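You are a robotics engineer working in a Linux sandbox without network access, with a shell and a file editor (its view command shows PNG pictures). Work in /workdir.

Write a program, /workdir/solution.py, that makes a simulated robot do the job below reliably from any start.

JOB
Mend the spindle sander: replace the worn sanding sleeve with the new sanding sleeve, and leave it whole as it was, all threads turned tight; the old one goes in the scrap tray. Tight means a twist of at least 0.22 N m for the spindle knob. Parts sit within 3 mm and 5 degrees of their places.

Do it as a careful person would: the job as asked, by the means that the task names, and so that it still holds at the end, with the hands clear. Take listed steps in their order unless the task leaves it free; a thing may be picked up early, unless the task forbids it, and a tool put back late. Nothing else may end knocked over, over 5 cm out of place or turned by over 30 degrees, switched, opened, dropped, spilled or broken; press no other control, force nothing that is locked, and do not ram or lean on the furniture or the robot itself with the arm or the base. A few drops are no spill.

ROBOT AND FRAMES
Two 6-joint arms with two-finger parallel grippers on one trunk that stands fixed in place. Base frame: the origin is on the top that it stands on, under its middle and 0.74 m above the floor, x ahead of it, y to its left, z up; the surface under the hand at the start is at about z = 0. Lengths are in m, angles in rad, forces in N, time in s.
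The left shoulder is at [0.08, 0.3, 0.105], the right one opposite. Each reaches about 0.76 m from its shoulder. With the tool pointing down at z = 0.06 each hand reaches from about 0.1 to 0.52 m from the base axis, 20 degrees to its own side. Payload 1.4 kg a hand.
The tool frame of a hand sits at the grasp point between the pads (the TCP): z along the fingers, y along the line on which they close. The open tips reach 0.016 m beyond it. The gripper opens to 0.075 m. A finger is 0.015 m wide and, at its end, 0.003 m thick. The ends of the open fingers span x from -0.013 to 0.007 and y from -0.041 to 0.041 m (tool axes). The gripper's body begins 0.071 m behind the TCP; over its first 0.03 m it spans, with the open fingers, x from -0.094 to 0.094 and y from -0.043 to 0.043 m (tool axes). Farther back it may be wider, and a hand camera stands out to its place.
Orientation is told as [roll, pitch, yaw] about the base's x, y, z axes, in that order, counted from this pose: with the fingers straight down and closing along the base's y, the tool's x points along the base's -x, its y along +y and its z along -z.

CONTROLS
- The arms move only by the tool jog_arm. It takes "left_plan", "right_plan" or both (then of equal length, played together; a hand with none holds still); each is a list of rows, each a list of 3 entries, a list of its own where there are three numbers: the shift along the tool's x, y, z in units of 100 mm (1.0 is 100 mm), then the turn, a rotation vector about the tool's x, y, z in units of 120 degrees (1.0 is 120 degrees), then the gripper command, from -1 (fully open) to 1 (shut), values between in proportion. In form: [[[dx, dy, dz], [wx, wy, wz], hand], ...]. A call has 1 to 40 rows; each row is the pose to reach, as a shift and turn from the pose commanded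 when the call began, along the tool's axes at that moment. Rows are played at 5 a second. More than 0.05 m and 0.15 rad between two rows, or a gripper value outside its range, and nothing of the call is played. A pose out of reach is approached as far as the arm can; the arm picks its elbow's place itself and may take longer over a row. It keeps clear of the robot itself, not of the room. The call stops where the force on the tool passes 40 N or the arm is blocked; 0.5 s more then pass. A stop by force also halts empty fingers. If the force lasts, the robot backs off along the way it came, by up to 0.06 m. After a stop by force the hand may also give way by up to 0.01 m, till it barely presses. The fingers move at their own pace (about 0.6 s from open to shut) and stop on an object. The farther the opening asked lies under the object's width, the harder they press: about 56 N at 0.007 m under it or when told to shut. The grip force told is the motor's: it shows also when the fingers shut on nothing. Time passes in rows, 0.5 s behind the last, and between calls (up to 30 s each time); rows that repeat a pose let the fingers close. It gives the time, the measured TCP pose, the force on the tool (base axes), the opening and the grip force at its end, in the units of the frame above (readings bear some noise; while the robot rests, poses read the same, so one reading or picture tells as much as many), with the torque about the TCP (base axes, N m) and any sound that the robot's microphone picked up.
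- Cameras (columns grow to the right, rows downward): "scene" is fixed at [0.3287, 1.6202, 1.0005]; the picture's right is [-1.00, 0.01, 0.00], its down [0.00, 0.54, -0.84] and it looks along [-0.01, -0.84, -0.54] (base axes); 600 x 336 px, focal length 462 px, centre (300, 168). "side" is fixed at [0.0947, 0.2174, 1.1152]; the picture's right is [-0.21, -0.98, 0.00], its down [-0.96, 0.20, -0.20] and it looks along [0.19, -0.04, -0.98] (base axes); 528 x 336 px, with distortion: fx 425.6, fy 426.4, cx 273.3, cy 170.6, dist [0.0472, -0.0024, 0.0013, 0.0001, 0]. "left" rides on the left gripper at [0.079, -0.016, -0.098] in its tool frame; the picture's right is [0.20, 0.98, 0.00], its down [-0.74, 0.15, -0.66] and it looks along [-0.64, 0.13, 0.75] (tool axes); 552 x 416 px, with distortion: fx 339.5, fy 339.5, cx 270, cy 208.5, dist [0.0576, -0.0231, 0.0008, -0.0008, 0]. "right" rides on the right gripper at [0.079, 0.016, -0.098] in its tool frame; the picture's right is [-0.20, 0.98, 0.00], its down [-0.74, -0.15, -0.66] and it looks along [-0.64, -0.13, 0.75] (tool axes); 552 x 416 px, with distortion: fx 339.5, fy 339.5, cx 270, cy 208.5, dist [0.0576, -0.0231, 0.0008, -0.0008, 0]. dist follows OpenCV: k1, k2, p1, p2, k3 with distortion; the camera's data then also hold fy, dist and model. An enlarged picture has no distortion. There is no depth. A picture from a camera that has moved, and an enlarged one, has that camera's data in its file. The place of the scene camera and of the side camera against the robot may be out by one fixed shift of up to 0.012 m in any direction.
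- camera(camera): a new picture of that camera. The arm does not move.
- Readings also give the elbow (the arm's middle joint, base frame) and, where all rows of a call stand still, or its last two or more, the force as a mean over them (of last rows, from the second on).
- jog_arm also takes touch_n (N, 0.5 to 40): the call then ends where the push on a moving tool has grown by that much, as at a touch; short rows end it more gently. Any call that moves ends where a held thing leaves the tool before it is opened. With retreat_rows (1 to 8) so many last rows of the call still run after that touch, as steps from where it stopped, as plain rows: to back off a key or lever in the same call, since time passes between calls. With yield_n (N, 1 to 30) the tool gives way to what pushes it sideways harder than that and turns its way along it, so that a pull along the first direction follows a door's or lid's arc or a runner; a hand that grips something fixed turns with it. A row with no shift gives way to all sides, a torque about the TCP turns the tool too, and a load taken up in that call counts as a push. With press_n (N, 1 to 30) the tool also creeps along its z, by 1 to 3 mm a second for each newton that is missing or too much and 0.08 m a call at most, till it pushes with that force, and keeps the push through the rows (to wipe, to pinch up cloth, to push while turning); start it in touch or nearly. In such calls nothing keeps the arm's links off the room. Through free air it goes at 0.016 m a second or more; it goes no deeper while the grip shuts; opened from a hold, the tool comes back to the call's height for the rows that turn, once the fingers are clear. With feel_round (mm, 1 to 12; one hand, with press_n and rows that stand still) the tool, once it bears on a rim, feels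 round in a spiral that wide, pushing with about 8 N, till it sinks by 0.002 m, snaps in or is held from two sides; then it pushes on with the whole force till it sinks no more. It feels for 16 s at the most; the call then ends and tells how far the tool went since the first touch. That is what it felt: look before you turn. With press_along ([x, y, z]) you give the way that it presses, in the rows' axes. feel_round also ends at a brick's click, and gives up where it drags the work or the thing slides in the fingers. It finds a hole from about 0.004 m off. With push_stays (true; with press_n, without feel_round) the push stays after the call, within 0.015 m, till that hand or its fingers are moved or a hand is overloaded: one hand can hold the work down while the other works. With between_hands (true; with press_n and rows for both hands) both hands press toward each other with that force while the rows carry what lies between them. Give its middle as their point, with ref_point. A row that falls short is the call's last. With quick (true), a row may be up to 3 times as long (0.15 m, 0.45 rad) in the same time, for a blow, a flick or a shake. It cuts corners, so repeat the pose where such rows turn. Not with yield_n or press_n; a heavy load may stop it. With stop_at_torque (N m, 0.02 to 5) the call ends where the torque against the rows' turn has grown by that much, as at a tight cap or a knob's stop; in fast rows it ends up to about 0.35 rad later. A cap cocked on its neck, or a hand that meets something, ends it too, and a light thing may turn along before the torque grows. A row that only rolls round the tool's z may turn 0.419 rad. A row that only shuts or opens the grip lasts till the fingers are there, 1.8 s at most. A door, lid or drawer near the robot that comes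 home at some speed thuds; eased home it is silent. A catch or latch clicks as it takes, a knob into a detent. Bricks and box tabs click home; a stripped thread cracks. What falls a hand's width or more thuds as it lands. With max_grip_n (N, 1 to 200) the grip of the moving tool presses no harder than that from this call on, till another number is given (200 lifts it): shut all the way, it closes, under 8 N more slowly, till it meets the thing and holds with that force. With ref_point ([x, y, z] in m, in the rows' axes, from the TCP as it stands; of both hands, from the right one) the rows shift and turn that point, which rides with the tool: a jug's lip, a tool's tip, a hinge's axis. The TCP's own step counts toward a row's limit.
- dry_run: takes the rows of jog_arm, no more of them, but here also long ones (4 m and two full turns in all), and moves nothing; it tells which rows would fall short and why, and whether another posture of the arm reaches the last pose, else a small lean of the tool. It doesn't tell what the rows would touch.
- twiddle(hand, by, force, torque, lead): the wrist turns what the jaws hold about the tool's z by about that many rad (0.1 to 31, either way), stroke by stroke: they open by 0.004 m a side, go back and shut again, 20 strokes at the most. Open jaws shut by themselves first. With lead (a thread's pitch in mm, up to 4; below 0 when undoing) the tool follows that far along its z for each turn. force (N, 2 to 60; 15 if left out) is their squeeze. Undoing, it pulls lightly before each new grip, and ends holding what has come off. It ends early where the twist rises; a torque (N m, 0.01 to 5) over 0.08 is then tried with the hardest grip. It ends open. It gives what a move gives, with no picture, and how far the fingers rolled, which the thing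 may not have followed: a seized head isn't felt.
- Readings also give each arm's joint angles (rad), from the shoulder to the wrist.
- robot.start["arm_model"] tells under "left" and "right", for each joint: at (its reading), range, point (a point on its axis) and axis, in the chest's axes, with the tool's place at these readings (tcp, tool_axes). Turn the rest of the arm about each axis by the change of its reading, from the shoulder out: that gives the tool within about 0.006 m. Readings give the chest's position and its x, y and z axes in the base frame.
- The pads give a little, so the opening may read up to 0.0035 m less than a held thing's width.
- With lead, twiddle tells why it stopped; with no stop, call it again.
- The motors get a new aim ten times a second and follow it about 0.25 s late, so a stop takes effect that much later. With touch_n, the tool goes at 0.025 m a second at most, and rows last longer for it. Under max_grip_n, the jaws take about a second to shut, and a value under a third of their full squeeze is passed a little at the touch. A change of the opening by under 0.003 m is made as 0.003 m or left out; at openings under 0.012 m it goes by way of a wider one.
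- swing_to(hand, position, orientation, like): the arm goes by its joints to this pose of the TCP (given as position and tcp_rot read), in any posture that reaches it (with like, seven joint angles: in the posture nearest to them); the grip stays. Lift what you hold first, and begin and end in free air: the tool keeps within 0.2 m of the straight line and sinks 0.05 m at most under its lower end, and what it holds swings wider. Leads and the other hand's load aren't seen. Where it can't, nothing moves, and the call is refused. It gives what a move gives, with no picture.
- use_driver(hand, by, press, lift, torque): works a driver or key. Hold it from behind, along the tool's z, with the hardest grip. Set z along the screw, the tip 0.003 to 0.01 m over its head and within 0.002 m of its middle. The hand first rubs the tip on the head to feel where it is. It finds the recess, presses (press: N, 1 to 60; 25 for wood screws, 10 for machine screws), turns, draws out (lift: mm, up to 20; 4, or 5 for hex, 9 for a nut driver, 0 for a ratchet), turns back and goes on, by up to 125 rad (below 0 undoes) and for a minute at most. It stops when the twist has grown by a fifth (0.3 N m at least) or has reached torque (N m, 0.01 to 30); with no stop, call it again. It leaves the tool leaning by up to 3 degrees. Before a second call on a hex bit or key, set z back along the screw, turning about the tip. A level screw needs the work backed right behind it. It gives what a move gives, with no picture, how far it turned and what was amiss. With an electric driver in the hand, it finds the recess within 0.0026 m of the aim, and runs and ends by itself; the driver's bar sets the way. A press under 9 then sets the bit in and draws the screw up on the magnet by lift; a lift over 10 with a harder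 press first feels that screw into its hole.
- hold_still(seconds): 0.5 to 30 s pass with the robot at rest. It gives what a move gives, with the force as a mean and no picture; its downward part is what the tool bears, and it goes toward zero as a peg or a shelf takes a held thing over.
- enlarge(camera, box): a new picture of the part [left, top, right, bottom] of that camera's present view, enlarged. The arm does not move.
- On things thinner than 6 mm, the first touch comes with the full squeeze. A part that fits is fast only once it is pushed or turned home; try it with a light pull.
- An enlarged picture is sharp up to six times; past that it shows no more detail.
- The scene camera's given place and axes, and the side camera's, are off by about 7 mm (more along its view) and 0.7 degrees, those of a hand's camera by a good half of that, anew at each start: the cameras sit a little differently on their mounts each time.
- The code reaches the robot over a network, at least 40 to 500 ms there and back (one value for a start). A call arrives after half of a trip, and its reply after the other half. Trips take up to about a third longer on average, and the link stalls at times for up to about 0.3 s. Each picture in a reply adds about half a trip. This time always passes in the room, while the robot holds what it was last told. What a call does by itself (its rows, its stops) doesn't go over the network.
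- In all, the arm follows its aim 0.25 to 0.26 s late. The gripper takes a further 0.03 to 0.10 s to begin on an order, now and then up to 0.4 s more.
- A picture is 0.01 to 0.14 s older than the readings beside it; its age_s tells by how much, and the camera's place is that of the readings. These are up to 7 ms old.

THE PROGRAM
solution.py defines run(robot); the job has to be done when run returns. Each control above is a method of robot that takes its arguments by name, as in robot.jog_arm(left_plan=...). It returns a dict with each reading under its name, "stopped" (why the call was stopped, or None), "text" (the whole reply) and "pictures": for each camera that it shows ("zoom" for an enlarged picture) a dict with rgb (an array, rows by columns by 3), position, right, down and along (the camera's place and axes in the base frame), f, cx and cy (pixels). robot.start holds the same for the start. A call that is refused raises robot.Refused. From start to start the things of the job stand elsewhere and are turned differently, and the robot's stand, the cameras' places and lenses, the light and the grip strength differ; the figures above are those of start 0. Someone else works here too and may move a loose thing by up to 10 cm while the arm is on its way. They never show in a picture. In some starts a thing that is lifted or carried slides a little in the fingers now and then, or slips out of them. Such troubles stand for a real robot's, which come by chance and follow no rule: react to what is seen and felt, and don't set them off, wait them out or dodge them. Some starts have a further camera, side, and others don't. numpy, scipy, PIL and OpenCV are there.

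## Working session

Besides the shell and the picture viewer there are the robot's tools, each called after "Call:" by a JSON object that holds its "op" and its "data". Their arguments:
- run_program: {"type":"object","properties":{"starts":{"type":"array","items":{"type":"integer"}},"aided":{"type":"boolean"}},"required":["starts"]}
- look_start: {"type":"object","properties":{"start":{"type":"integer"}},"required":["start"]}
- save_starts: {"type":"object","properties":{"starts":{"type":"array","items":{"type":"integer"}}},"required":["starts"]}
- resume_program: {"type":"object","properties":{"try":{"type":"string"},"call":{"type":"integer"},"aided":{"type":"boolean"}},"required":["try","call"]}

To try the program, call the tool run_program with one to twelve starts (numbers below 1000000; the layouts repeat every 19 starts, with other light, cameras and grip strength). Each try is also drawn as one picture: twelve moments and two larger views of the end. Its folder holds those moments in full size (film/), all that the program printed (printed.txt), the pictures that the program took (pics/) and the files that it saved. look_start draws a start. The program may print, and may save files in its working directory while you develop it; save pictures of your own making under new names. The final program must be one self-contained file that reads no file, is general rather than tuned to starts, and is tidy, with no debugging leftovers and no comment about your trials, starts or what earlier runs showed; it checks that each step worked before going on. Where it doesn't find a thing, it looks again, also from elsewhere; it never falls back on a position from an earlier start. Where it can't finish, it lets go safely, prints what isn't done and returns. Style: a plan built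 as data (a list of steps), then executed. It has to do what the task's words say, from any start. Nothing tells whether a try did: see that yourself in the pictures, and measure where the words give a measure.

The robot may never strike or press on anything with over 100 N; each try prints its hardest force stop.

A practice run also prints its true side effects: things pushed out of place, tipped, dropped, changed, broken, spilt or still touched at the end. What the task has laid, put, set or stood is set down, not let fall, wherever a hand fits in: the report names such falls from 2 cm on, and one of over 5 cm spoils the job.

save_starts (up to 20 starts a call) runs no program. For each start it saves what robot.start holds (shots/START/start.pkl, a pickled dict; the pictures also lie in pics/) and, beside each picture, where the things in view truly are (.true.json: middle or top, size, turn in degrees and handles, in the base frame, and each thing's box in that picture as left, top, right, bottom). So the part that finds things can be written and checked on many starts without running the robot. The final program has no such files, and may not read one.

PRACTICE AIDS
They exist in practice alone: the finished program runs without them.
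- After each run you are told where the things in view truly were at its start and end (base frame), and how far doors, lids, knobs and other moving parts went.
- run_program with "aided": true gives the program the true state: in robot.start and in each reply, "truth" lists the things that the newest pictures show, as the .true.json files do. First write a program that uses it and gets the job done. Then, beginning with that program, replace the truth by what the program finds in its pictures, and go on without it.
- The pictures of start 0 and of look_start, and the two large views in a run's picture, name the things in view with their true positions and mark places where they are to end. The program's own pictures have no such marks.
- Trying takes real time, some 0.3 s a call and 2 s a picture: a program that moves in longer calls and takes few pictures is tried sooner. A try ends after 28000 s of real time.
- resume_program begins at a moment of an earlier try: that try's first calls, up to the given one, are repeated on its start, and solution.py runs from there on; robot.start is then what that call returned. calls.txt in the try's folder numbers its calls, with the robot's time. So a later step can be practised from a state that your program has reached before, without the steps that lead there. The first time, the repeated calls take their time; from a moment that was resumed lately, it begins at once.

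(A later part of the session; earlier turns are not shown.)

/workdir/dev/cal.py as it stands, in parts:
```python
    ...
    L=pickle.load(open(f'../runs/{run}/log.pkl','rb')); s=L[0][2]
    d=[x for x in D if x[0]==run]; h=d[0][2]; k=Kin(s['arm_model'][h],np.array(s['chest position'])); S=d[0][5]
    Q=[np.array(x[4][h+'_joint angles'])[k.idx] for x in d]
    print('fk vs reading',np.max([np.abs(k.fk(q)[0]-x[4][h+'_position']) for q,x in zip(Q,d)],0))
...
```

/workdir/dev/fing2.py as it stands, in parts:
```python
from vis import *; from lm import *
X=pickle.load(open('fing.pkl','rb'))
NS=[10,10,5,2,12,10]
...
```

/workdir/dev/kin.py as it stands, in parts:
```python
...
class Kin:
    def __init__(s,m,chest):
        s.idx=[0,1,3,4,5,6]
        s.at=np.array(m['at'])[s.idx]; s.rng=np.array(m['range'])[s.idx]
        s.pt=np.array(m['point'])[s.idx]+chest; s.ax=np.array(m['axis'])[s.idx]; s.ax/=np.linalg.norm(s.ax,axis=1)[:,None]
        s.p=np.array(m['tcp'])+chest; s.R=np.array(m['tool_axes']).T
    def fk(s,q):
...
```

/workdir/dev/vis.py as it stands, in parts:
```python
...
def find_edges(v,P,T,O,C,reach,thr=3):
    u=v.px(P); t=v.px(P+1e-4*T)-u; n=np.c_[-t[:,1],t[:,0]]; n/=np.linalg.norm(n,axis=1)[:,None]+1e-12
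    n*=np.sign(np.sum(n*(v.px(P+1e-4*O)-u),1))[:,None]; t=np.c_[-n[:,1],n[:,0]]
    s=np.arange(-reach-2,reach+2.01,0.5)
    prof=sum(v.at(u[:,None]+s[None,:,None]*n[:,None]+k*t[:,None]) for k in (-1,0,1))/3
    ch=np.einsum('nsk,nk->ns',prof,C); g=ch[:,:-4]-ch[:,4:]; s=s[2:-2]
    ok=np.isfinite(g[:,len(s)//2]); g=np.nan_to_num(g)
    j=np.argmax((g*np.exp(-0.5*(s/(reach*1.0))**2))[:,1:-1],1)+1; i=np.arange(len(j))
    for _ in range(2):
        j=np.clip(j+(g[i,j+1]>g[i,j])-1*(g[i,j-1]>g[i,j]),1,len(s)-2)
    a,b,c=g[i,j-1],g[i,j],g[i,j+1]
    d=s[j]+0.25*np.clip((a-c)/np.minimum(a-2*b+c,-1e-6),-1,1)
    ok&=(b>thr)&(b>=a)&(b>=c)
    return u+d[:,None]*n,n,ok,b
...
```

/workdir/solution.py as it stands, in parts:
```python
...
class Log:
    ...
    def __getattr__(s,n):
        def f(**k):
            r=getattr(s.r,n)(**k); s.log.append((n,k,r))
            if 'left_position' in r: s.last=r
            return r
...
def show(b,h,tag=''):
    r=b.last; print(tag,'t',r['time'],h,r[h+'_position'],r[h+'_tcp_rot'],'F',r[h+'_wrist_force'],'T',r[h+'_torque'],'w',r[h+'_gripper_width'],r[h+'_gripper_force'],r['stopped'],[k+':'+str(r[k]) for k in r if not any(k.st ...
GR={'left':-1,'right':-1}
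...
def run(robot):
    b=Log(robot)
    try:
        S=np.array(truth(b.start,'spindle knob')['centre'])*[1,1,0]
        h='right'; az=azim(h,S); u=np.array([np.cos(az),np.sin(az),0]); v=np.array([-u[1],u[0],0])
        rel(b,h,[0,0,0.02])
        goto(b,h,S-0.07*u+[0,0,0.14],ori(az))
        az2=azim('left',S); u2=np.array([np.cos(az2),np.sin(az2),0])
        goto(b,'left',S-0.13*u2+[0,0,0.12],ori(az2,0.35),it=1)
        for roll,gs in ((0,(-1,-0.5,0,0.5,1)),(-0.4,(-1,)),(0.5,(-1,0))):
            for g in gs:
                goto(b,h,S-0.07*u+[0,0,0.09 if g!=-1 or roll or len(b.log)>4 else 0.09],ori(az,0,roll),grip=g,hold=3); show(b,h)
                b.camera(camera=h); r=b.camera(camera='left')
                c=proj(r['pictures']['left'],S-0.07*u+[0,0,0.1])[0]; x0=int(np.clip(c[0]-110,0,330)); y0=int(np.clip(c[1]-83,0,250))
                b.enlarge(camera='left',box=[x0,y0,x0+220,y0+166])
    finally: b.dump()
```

View /workdir/dev/v.png

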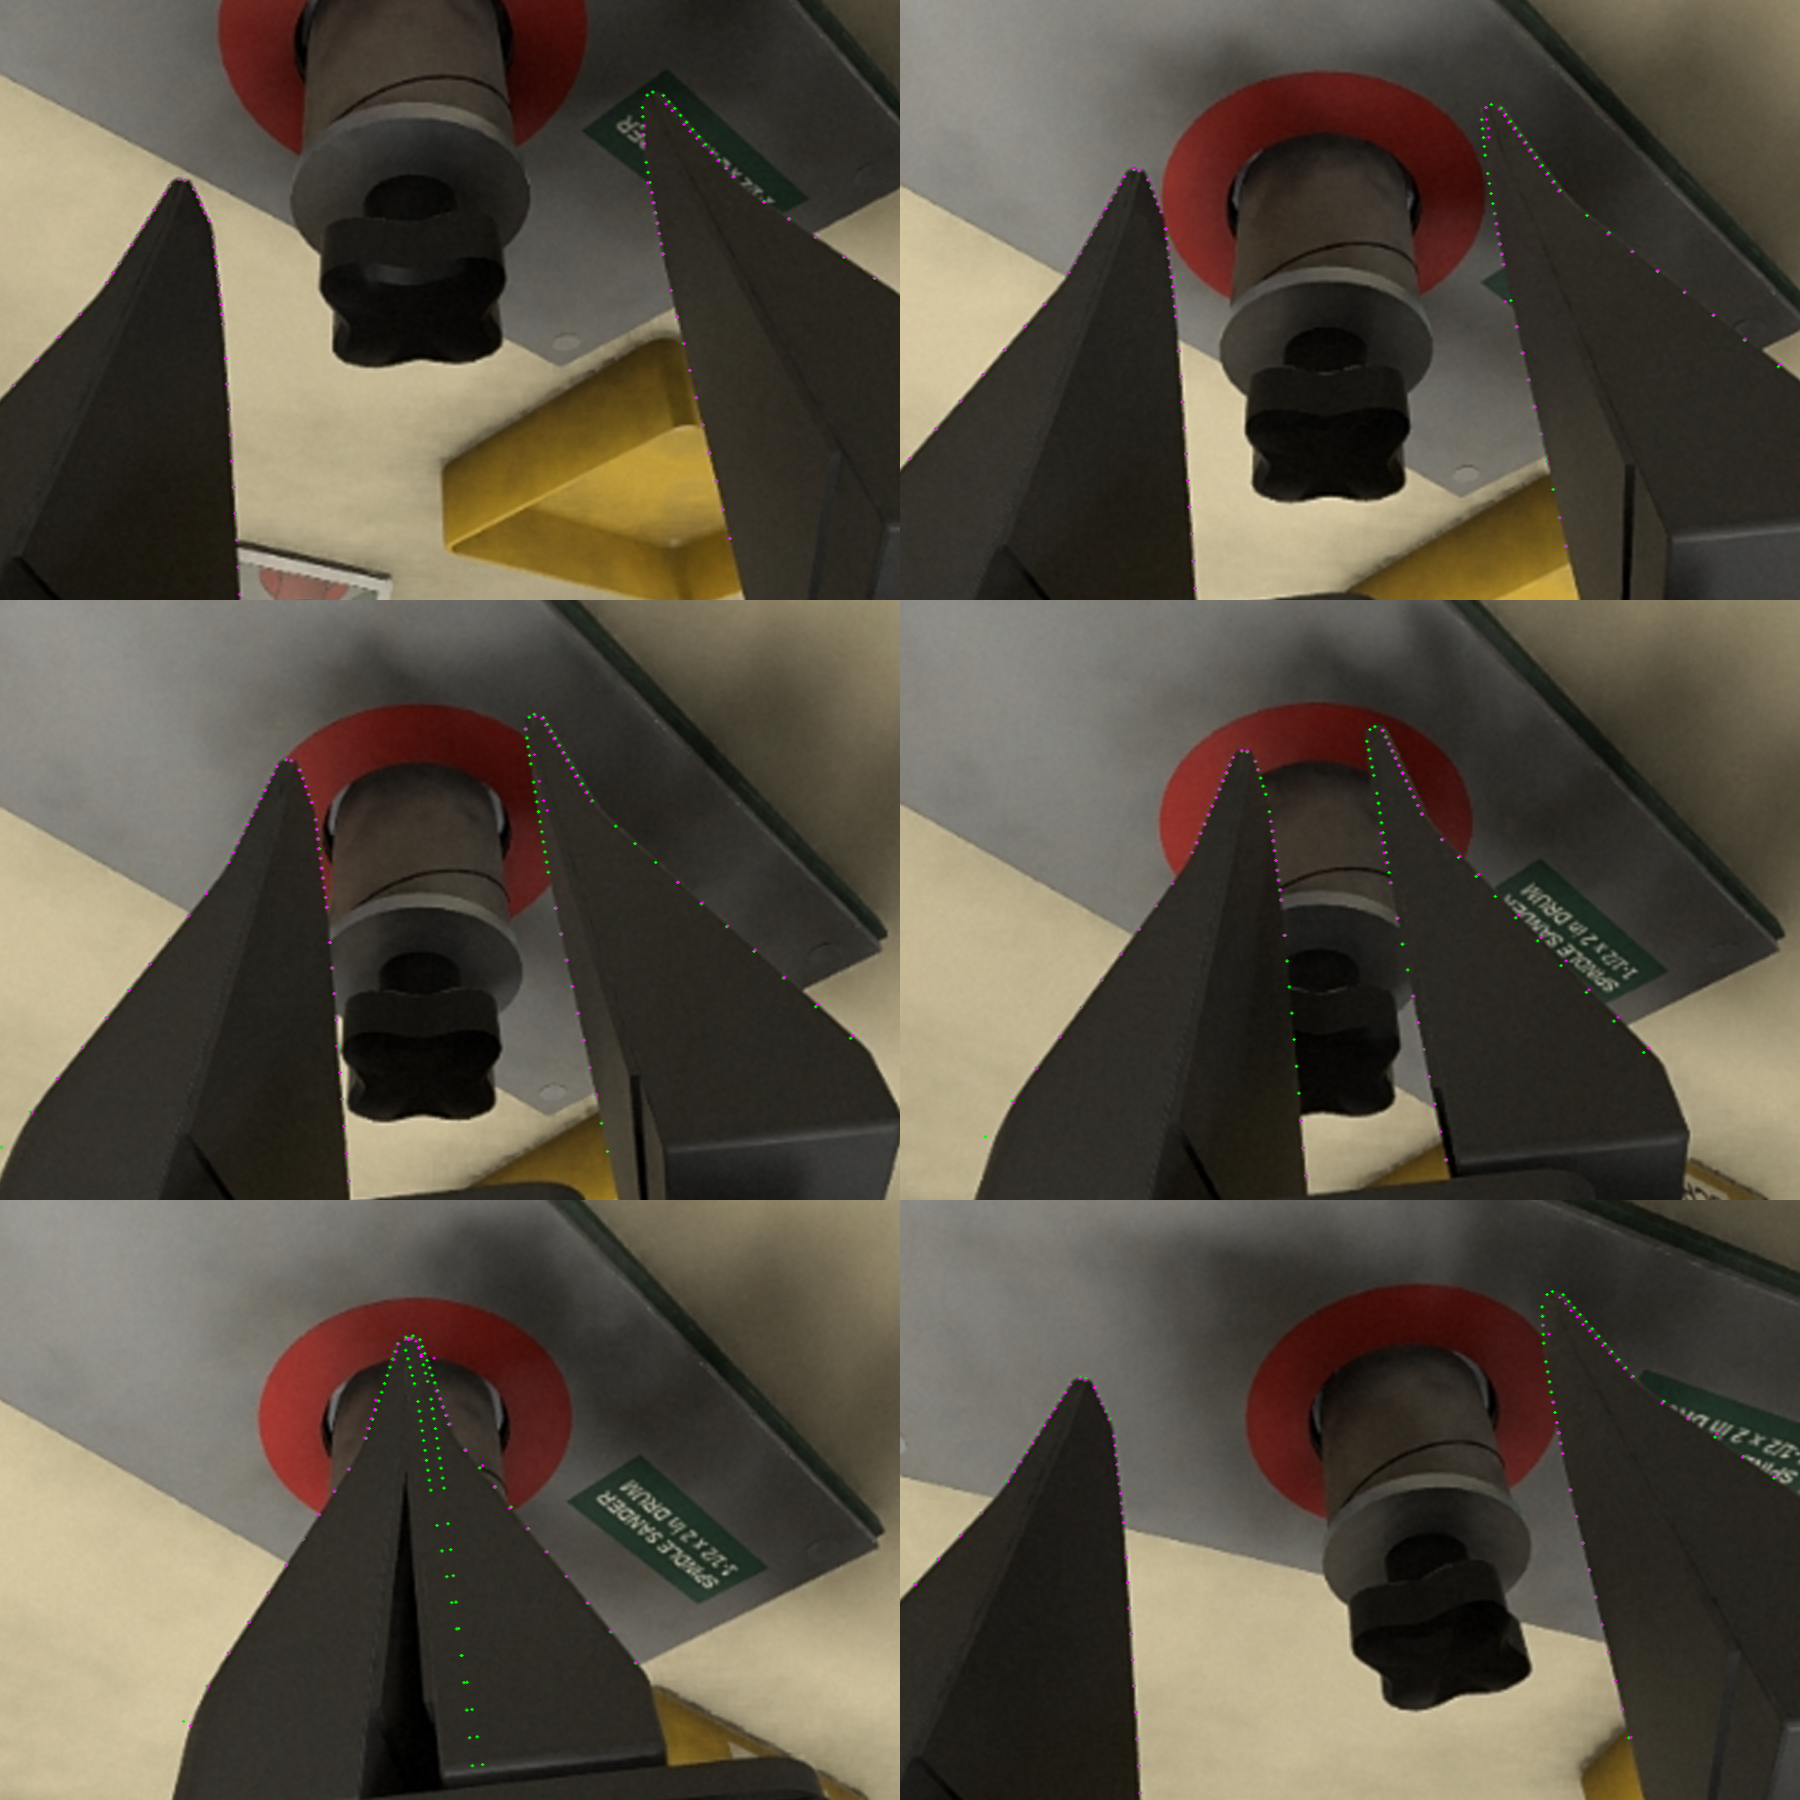

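```bash
cd /workdir/dev; python3 -c "
import pickle,numpy as np
X=pickle.load(open('fing.pkl','rb')); c=np.array([0.0793,0,-0.0983]); print(np.round(c+(X-c)*1.068,5).tolist())"
cat > lib1.py <<'E'
import copy, pickle
import cv2
import numpy as np
from scipy.spatial.transform import Rotation
np.set_printoptions(precision=4,suppress=True,linewidth=200)
DOWN=np.diag([-1.,1,-1]); EX,EY,EZ=np.eye(3)
def turn(v): return Rotation.from_rotvec(v).as_matrix()
def turn_of(R): return Rotation.from_matrix(R).as_rotvec()
def wrap(a,period=2*np.pi): return (a+period/2)%period-period/2
norm=np.linalg.norm
class View:
    def __init__(s,c):
        s.rgb=c['rgb']; s.img=c['rgb'].astype(np.float32); s.p=np.array(c['position'],float)
        U,_,V=np.linalg.svd(np.c_[c['right'],c['down'],c['along']]); s.R=U@V
        s.f=np.array([c['f'],c.get('fy',c['f'])]); s.c=np.array([c['cx'],c['cy']])-0.5; s.dist=np.array(c.get('dist',np.zeros(5)),float)
    def placed(s,p,R):
        o=copy.copy(s); o.p,o.R=p,R; return o
    def moved(s,x): return s.placed(s.p+x[:3],turn(x[3:6])@s.R)
    def px(s,P):
        d=(np.asarray(P)-s.p)@s.R; z=np.maximum(d[...,2],1e-3); x=np.clip(d[...,0]/z,-1.6,1.6); y=np.clip(d[...,1]/z,-1.6,1.6)
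        k1,k2,p1,p2,k3=s.dist; r2=np.minimum(x*x+y*y,1.5); k=1+k1*r2+k2*r2**2+k3*r2**3
        return np.stack([x*k+2*p1*x*y+p2*(r2+2*x*x),y*k+p1*(r2+2*y*y)+2*p2*x*y],-1)*s.f+s.c
    def at(s,uv,img=None):
        uv=uv.astype(np.float32)
        return cv2.remap(s.img if img is None else img,uv[...,0],uv[...,1],cv2.INTER_LINEAR,borderMode=cv2.BORDER_CONSTANT,borderValue=(np.nan,)*3)
RED=np.array([1,-1,0.]); LUM=np.ones(3)/3; PALE=np.array([-1.,0,1.]); GREEN=np.array([-1.,0.5,0])
def circle(c,r,n,ch):
    a=np.arange(n)*2*np.pi/n; O=np.c_[np.cos(a),np.sin(a),0*a]
    return np.array(c)+r*O,np.c_[-O[:,1],O[:,0],0*a],O,np.tile(ch,(n,1))
def seg(a,b,o,n,ch):
    a,b=np.array(a,float),np.array(b,float); t=(np.arange(n)+1)/(n+1)
    return a+t[:,None]*(b-a),np.tile((b-a)/norm(b-a),(n,1)),np.tile(np.array(o,float),(n,1)),np.tile(ch,(n,1))
def cat(L): return [np.concatenate(x) for x in zip(*L)]
def find_edges(v,P,T,O,C,reach,thr=3):
    u=v.px(P); t=v.px(P+1e-4*T)-u; n=np.c_[-t[:,1],t[:,0]]; n/=norm(n,axis=1)[:,None]+1e-12
    n*=np.sign(np.sum(n*(v.px(P+1e-4*O)-u),1))[:,None]; t=np.c_[-n[:,1],n[:,0]]
    s=np.arange(-reach-2,reach+2.01,0.5)
    prof=sum(v.at(u[:,None]+s[None,:,None]*n[:,None]+k*t[:,None]) for k in (-1,0,1))/3
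    ch=np.einsum('nsk,nk->ns',prof,C); g=ch[:,:-4]-ch[:,4:]; s=s[2:-2]
    ok=np.isfinite(g[:,len(s)//2]); g=np.nan_to_num(g)
    j=np.argmax((g*np.exp(-0.5*(s/reach)**2))[:,1:-1],1)+1; i=np.arange(len(j))
    for _ in range(2): j=np.clip(j+(g[i,j+1]>g[i,j])-1*(g[i,j-1]>g[i,j]),1,len(s)-2)
    a,b,c=g[i,j-1],g[i,j],g[i,j+1]
    d=s[j]+0.25*np.clip((a-c)/np.minimum(a-2*b+c,-1e-6),-1,1)
    ok&=(b>thr)&(b>=a)&(b>=c)
    return u+d[:,None]*n,n,ok
def gn(F,x,sig,c,its=3):
    for _ in range(its):
        r=F(x); J=np.stack([(F(x+1e-4*s*e)-r)/1e-4 for s,e in zip(sig,np.eye(len(x)))],1); w=1/(1+(r/c)**2)**2
        H=J.T@(J*w[:,None])+c*c*np.eye(len(x)); x=x-sig*np.linalg.solve(H,J.T@(w*r)+c*c*x/sig)
    return x,F(x)
def snap(v,model,sig,reaches,x=None,thr=3):
    x=np.zeros(6) if x is None else x
    for reach in reaches:
        M=model(v.moved(x)); q,n,ok=find_edges(v.moved(x),*M,reach,thr)
        x,res=gn(lambda x:np.sum((v.moved(x).px(M[0][ok])-q[ok])*n[ok],1),x,sig,reach/3)
    return v.moved(x),int((abs(res)<0.7).sum())
ZP=0.013
def plate(v):
    cam=v.p; z=ZP
    L=[circle((0,0,z),0.042,72,RED)]
    c=[(-0.038,0.05,z),(-0.012,0.05,z),(-0.012,0.12,z),(-0.038,0.12,z)]
    L+=[seg(c[i],c[(i+1)%4],o,n,GREEN) for i,(o,n) in enumerate(((-EY,6),(EX,14),(EY,6),(-EX,14)))]
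    for o,t,h,w,n in ((EX,EY,0.0659,0.1359,40),(-EX,EY,0.0659,0.1359,40),(EY,EX,0.1359,0.0659,20),(-EY,EX,0.1359,0.0659,20)):
        hh,zz=max(((h,z),(h+0.0041,0.0054),(h+0.0041,0)),key=lambda e:(e[0]-cam@o)/(cam[2]-e[1]))
        c=hh*o+[0,0,zz]; L.append(seg(c-w*t,c+w*t,o,n,PALE))
    L+=[circle((a*0.0541,b*0.1243,z),0.0048,12,LUM) for a in(-1,1) for b in(-1,1)]
    return cat(L)
def ring_shift(v):
    xs=np.arange(-0.11,0.11,0.002); X,Y=np.meshgrid(xs,xs,indexing='ij')
    im=np.nan_to_num(v.at(v.px(np.stack([X,Y,0*X+ZP],-1))))
    red=((im[...,0]-im[...,1])/(im.sum(-1)+10)>0.2).astype(np.float32)
    k=np.hypot(*np.meshgrid(*[np.arange(-26,27)*0.002]*2)); K=((k>0.027)&(k<0.041))*1.0-((k>0.042)&(k<0.05))
    sc=cv2.filter2D(red,-1,K.astype(np.float32),borderType=cv2.BORDER_CONSTANT); i=np.unravel_index(sc.argmax(),sc.shape)
    return np.array([X[i],Y[i],ZP])
def fit_plate(v,coarse):
    if not coarse: return snap(v,plate,np.array([.004]*3+[.012]*3),(9,6,4,3))
    c=ring_shift(v); a=c-v.p; b=ZP*EZ-v.p
    v=v.moved(np.r_[0,0,0,np.cross(a,b)/norm(a)/norm(b)])
    return max((snap(v,plate,np.array([.02]*3+[.08]*3),(20,14,9,6,4,3),np.r_[turn(t*EZ)@v.p-v.p,0,0,t]) for t in (0,-0.06,0.06)),key=lambda f:f[1])
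FINGER=np.array(XFING)
def fingers(v):
    L=[]
    for sy in(1,-1):
        Y=FINGER*[1,sy,1]
        for a,b,n in zip(Y[:-1],Y[1:],(10,10,5,2,12,10)):
            o=np.cross(b-a,(a+b)/2-v.p)*sy; L.append(seg(a,b,o/norm(o),n,-LUM))
    return cat(L)
class Bot:
    def __init__(s,robot): s.r=robot; s.log=[('start',{},robot.start)]; s.last=robot.start; s.start=robot.start; s.Refused=robot.Refused
    def __getattr__(s,n):
        def f(**k):
            r=getattr(s.r,n)(**k); s.log.append((n,k,r))
            if 'left_position' in r: s.last=r
            return r
        return f
    def dump(s): pickle.dump(s.log,open('log.pkl','wb'))
JOINTS=[0,1,3,4,5,6]
CAL=np.array([0.035]*6+[0.01]*3+[0.04,0.03,0.06,0.04])
CAL0=np.array([0]*9+[0.035,0,0.07,0.04])
class Arm:
    def __init__(s,bot,name,start):
        s.bot,s.name=bot,name; m=start['arm_model'][name]; chest=np.array(start['chest position'])
        s.q0=np.array(m['at'])[JOINTS]; s.range=np.array(m['range'])[JOINTS]
        s.points=np.array(m['point'])[JOINTS]+chest; s.axes=np.array(m['axis'])[JOINTS]; s.axes/=norm(s.axes,axis=1)[:,None]
        s.p0=np.array(m['tcp'])+chest; U,_,V=np.linalg.svd(np.array(m['tool_axes']).T); s.R0=U@V
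        s.foot=s.points[0]*[1,1,0]; s.cal=np.zeros(len(CAL)); s.trim=np.zeros(6); s.sights=[]; s.grip=-1.; s.mount=None
    def reading(s,k): return s.bot.last[s.name+'_'+k]
    def read(s): return np.array(s.reading('joint angles'))[JOINTS],np.array(s.reading('position')),Rotation.from_euler('xyz',s.reading('tcp_rot')).as_matrix()@DOWN
    def chain(s,q):
        R=np.eye(3); t=np.zeros(3); A=[];P=[]
        for a,p,r in zip(s.axes,s.points,turn(s.axes*(q-s.q0)[:,None])):
            A.append(R@a);P.append(R@p+t); t=R@(p-r@p)+t; R=R@r
        return R@s.p0+t,R@s.R0,np.array(A),np.array(P)
    def ik(s,p,R,q,fk=None):
        for _ in range(30):
            a,b,A,P=s.chain(q); J=np.c_[np.cross(A,a-P),0.2*A].T
            if fk: a,b=fk(q)
            e=np.r_[p-a,0.2*turn_of(R@b.T)]
            if norm(e)<2e-5: break
            dq=np.linalg.solve(J.T@J+1e-6*np.eye(6),J.T@e); q=q+dq/max(1,abs(dq).max()/0.3)
        return q,norm(e)
    def model(s,q,cal):
        p,R,A,P=s.chain(q); c=cal+CAL0
        lever=np.sum(A*np.cross(p-0.12*R[:,2]-P,-EZ),1)
        p,R=s.chain(q+c[:6]+lever*np.r_[0,c[9:],0])[:2]
        return p+c[6:9],R
    def true(s,q):
        p,R=s.model(q,s.cal); return p+s.trim[:3],turn(s.trim[3:])@R
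    def joints(s):
        q,p,R=s.read(); return s.ik(p,R,q)[0]
    def pose(s): return s.true(s.joints())
    def in_tool(s,pic):
        v=View(pic); _,p,R=s.read(); return v.placed(R.T@(v.p-p),R.T@v.R)
    def find_mount(s,pic):
        v,n=snap(s.in_tool(pic),fingers,np.array([.004]*3+[.005]*3),(30,20,12,6,3),thr=8); s.mount=(v.p,v.R); return n
    def view(s,pic):
        p,R=s.pose(); return View(pic).placed(p+R@s.mount[0],R@s.mount[1])
    def sight(s,pic,site):
        o,W=site; v=s.view(pic); f,n=fit_plate(v.placed(W.T@(v.p-o),W.T@v.R),len(s.sights)<2)
        if n<70: print('no sight',n); return False
        R=W@f.R@s.mount[1].T; p=W@f.p+o-R@s.mount[0]; q=s.joints(); s.sights.append((q,p,R))
        p1,R1=s.true(q); print('  sight',n,'off',(p-p1)*1e3,np.degrees(turn_of(R@R1.T)))
        def miss(cal,q,p,R):
            a,b=s.model(q,cal); return np.r_[p-a,turn_of(R@b.T)]
        if min([norm(q-e[0]) for e in s.sights[:-1]]+[9])>0.1:
            s.cal,_=gn(lambda c:np.concatenate([miss(c,*e)/np.repeat([0.0006,0.0025],3)/3 for e in s.sights]),s.cal,CAL,30 if len(s.sights)<3 else 3,its=3)
        s.trim=miss(s.cal,q,p,R)
        return True
    def azimuth(s,p): return np.arctan2(*(p-s.foot)[1::-1])
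    def facing(s,p,tilt=0,roll=0): return turn(EZ*s.azimuth(p))@turn(-EY*tilt)@turn(EZ*roll)@DOWN
    def play(s,poses,grip=None,**k):
        q,p0,R0=s.read(); q=s.joints(); rows=[]
        if grip is not None: s.grip=grip
        for p,R in poses:
            q,e=s.ik(p,R,q,s.true); a,b=s.chain(q)[:2]
            rows.append([list(R0.T@(a-p0)*10),list(turn_of(R0.T@b)/2.0944),s.grip])
        return s.bot.jog_arm(**{s.name+'_plan':rows},**k)
    def move(s,p,R,grip=None,step=0.03,hold=0,settle=0,**k):
        p0,R0=s.pose(); w=turn_of(R@R0.T); n=int(max(1,np.ceil(norm(p-p0)/step),np.ceil(norm(w)/0.12)))
        r=s.play([(p0+(p-p0)*i/n,turn(w*i/n)@R0) for i in list(range(1,n+1))+[n]*hold],grip,**k)
        for i in range(settle):
            if norm(s.pose()[0]-p)<0.0005: break
            r=s.play([(p,R)])
        return r
    def hand(s,grip,rows=4,**k):
        s.grip=grip; return s.bot.jog_arm(**{s.name+'_plan':[[[0,0,0],[0,0,0],grip]]*rows},**k)
    def show(s,tag=''):
        r=s.bot.last; h=s.name; p,R=s.pose()
        print(tag,len(s.bot.log)-1,'t',r['time'],'p',p,'rot',Rotation.from_matrix(R@DOWN).as_euler('xyz'),'F',r[h+'_wrist_force'],'T',r[h+'_torque'],'w',r[h+'_gripper_width'],r[h+'_gripper_force'],r['stopped'],[l for l in r['text'].split('\n') if not l.startswith(('left_','right_','chest','time')) and 'joints allow' not in l])
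    def look(s,site):
        r=s.bot.camera(camera=s.name); s.sight(r['pictures'][s.name],site); return r
def truth(r,name):
    for t in r.get('truth',[]):
        if name in t['name'] and 'centre' in t: return t
def width(w): return 1-2*w/0.075
def setup(b):
    s=b.start; t=truth(s,'spindle knob'); S=np.array(t['centre'])*[1,1,0]; site=(S,turn(EZ*np.radians(t['yaw']+90)))
    a=Arm(b,'right' if S[1]<0 else 'left',s); print('mount',a.find_mount(s['pictures'][a.name]),a.mount[0])
    az=a.azimuth(S); u=np.array([np.cos(az),np.sin(az),0])
    p,R=a.pose(); a.move(p+0.015*EZ,R)
    for p,tilt,roll in ((S-0.07*u+0.145*EZ,0,0),(S-0.02*u+0.135*EZ,0,0.9),(S-0.02*u+0.135*EZ,0,-0.9),(S-0.08*u+0.15*EZ,0.3,0),(S+0.125*EZ,0,0)):
        a.move(p,a.facing(p,tilt,roll)); a.look(site)
    print(a.cal)
    return a,S,site,az,u
E
python3 - <<'E'
import pickle,numpy as np
X=pickle.load(open('fing.pkl','rb')); c=np.array([0.0793,0,-0.0983])
s=open('lib1.py').read().replace('XFING',str(np.round(c+(X-c)*1.068,5).tolist())); open('lib1.py','w').write(s)
E
cat > e4.py <<'E'
def run(robot):
    b=Bot(robot)
    try:
        a,S,site,az,u=setup(b)
        R=turn(EZ*np.pi/4)@DOWN
        a.move(S+0.125*EZ,R,settle=2); a.look(site); a.move(S+0.085*EZ,R,settle=2,grip=width(0.055)); a.look(site); a.move(S+0.085*EZ,R,settle=2); a.show('at')
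        a.hand(1,6,max_grip_n=25); a.show('grip'); a.look(site); a.show()
        b.enlarge(camera=a.name,box=[180,60,380,210])
        r=b.twiddle(hand=a.name,by=-6.28,force=25,lead=-1.25); print(r['text']); a.show('tw'); r=a.look(site); print(truth(r,'knob'))
        r=b.twiddle(hand=a.name,by=-12.56,force=25,lead=-1.25); print(r['text']); a.show('tw'); r=a.look(site); print(truth(r,'knob'))
        r=b.twiddle(hand=a.name,by=-12.56,force=25,lead=-1.25); print(r['text']); a.show('tw'); r=a.look(site); print(truth(r,'knob'))
    finally: b.dump()
E
cat lib1.py e4.py > ../solution.py
```

```text
[[-0.04823, 0.0396, -0.03419], [-0.01641, 0.03747, 0.00091], [-0.00384, 0.03745, 0.01483], [0.00632, 0.03747, 0.01487], [0.00712, 0.04004, 0.01531], [0.00716, 0.04491, -0.01222], [0.00716, 0.06365, -0.05697]]
```

Call:
{"op": "run_program", "data": {"starts": [8], "aided": true}}

```text
start 8: the program ran to its end; ended at 217 s after 30 calls; force stops 0; side effects: none; picture: runs/008_start8/film.png
truly, at the start (base frame, m): new sanding sleeve middle [0.231, -0.229, 0.025], turned 23.0 degrees; spindle washer middle [0.27, -0.035, 0.061], turned -90.0 degrees; spindle knob middle [0.27, -0.035, 0.077], turned -90.0 degrees; worn sanding sleeve middle [0.27, -0.035, 0.033], turned -90.0 degrees; scrap tray top [0.368, 0.218, 0.004], turned -84.0 degrees; wide sanding sleeve middle [0.36, -0.375, 0.025], turned -90.0 degrees; scrap tray middle [0.368, 0.218, 0.02], turned -84.0 degrees; maple shelf bracket middle [0.698, 0.383, 0.01], turned -82.0 degrees; cherry shelf bracket middle [0.694, -0.465, 0.01], turned -104.0 degrees; spindle sander leaflet middle [0.675, 0.019, 0.133], turned -86.0 degrees
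truly, at the end (base frame, m): new sanding sleeve middle [0.231, -0.229, 0.025], turned 23.0 degrees; spindle washer middle [0.27, -0.036, 0.061], turned -75.0 degrees; spindle knob middle [0.27, -0.035, 0.077], turned 20.0 degrees; worn sanding sleeve middle [0.27, -0.035, 0.033], turned -78.0 degrees; scrap tray top [0.368, 0.218, 0.004], turned -84.0 degrees; scrap tray middle [0.368, 0.218, 0.02], turned -84.0 degrees; maple shelf bracket middle [0.698, 0.383, 0.01], turned -82.0 degrees; wide sanding sleeve middle [0.36, -0.375, 0.025], turned -90.0 degrees; spindle sander leaflet middle [0.675, 0.019, 0.133], turned -86.0 degrees
, 'size': [0.04, 0.04, 0.028], 'yaw': 20.0, 'tilt': 0, 'foot_top_z': [0.063, 0.091]}
time: 153.9
left_position: [0.3965, 0.297, 0.117]
left_tcp_rot: [-0.003, 0.026, 0.002]
left_wrist_force: [0.2, 0.5, 0.0]
left_mean force: [-0.1, 0.19, 0.19]
left_torque: [0.02, 0.02, 0.0]
left_gripper_width: 0.0749
left_gripper_force: 0.1
left_joint angles: [0.005, 0.45, 0.0, 1.309, 1.41, 1.567, 0.007]
left_elbow: [0.195, 0.299, 0.343]
right_position: [0.2698, -0.0505, 0.076]
right_tcp_rot: [0.042, -0.025, 3.03]
right_wrist_force: [0.0, 1.2, 0.7]
right_mean force: [0.85, 1.47, 0.39]
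right_torque: [-0.05, 0.03, -0.09]
right_gripper_width: 0.0746
right_gripper_force: 0.1
right_joint angles: [0.991, 0.182, 0.0, 1.82, 1.189, 1.569, -2.04]
right_elbow: [0.097, -0.243, 0.365]
chest position: [-0.0002, -0.0001, 0.105]
chest axes: [[1.0, 0.0, 0.0], [0.0, 1.0, 0.0], [0.0, 0.0, 1.0]]
fingers rolled: -0.052
strokes: 3
tw 27 t 153.9 p [ 0.2623 -0.0358  0.0742] rot [-0.0061 -0.0047  3.1226] F [0.0, 1.2, 0.7] T [-0.05, 0.03, -0.09] w 0.0746 0.1 None ['fingers rolled: -0.052', 'strokes: 3']
  sight 152 off [ 0.2741 -0.4614 -0.076 ] [-0.0178 -0.2295 -0.1351]
{'name': 'spindle knob', 'centre': [0.27, -0.035, 0.077], 'size': [0.04, 0.04, 0.028], 'yaw': 20.0, 'tilt': 0, 'foot_top_z': [0.063, 0.091]}
time: 217.2
left_position: [0.3965, 0.297, 0.1171]
left_tcp_rot: [-0.003, 0.026, 0.002]
left_wrist_force: [0.2, 0.3, 0.7]
left_mean force: [-0.01, 0.14, 0.24]
left_torque: [0.01, -0.02, -0.01]
left_gripper_width: 0.0749
left_gripper_force: 0.1
left_joint angles: [0.005, 0.45, 0.0, 1.309, 1.41, 1.567, 0.007]
left_elbow: [0.195, 0.299, 0.343]
right_position: [0.2661, -0.0512, 0.0704]
right_tcp_rot: [0.057, -0.028, 3.042]
right_wrist_force: [-0.2, -1.3, 0.2]
right_mean force: [-0.29, -0.32, -0.33]
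right_torque: [0.04, 0.02, -0.08]
right_gripper_width: 0.0746
right_gripper_force: 0.1
right_joint angles: [1.002, 0.188, 0.0, 1.834, 1.183, 1.573, -2.04]
right_elbow: [0.097, -0.2411, 0.3642]
chest position: [-0.0002, -0.0001, 0.105]
chest axes: [[1.0, 0.0, 0.0], [0.0, 1.0, 0.0], [0.0, 0.0, 1.0]]
fingers rolled: -0.052
strokes: 3
tw 29 t 217.2 p [ 0.2589 -0.0369  0.0684] rot [ 0.0089 -0.0044  3.1322] F [-0.2, -1.3, 0.2] T [0.04, 0.02, -0.08] w 0.0746 0.1 None ['fingers rolled: -0.052', 'strokes: 3']
  sight 145 off [-0.4146  0.1178  0.1533] [-0.0091  0.0138 -0.0497]
{'name': 'spindle knob', 'centre': [0.27, -0.035, 0.077], 'size': [0.04, 0.04, 0.028], 'yaw': 20.0, 'tilt': 0, 'foot_top_z': [0.063, 0.091]}
```

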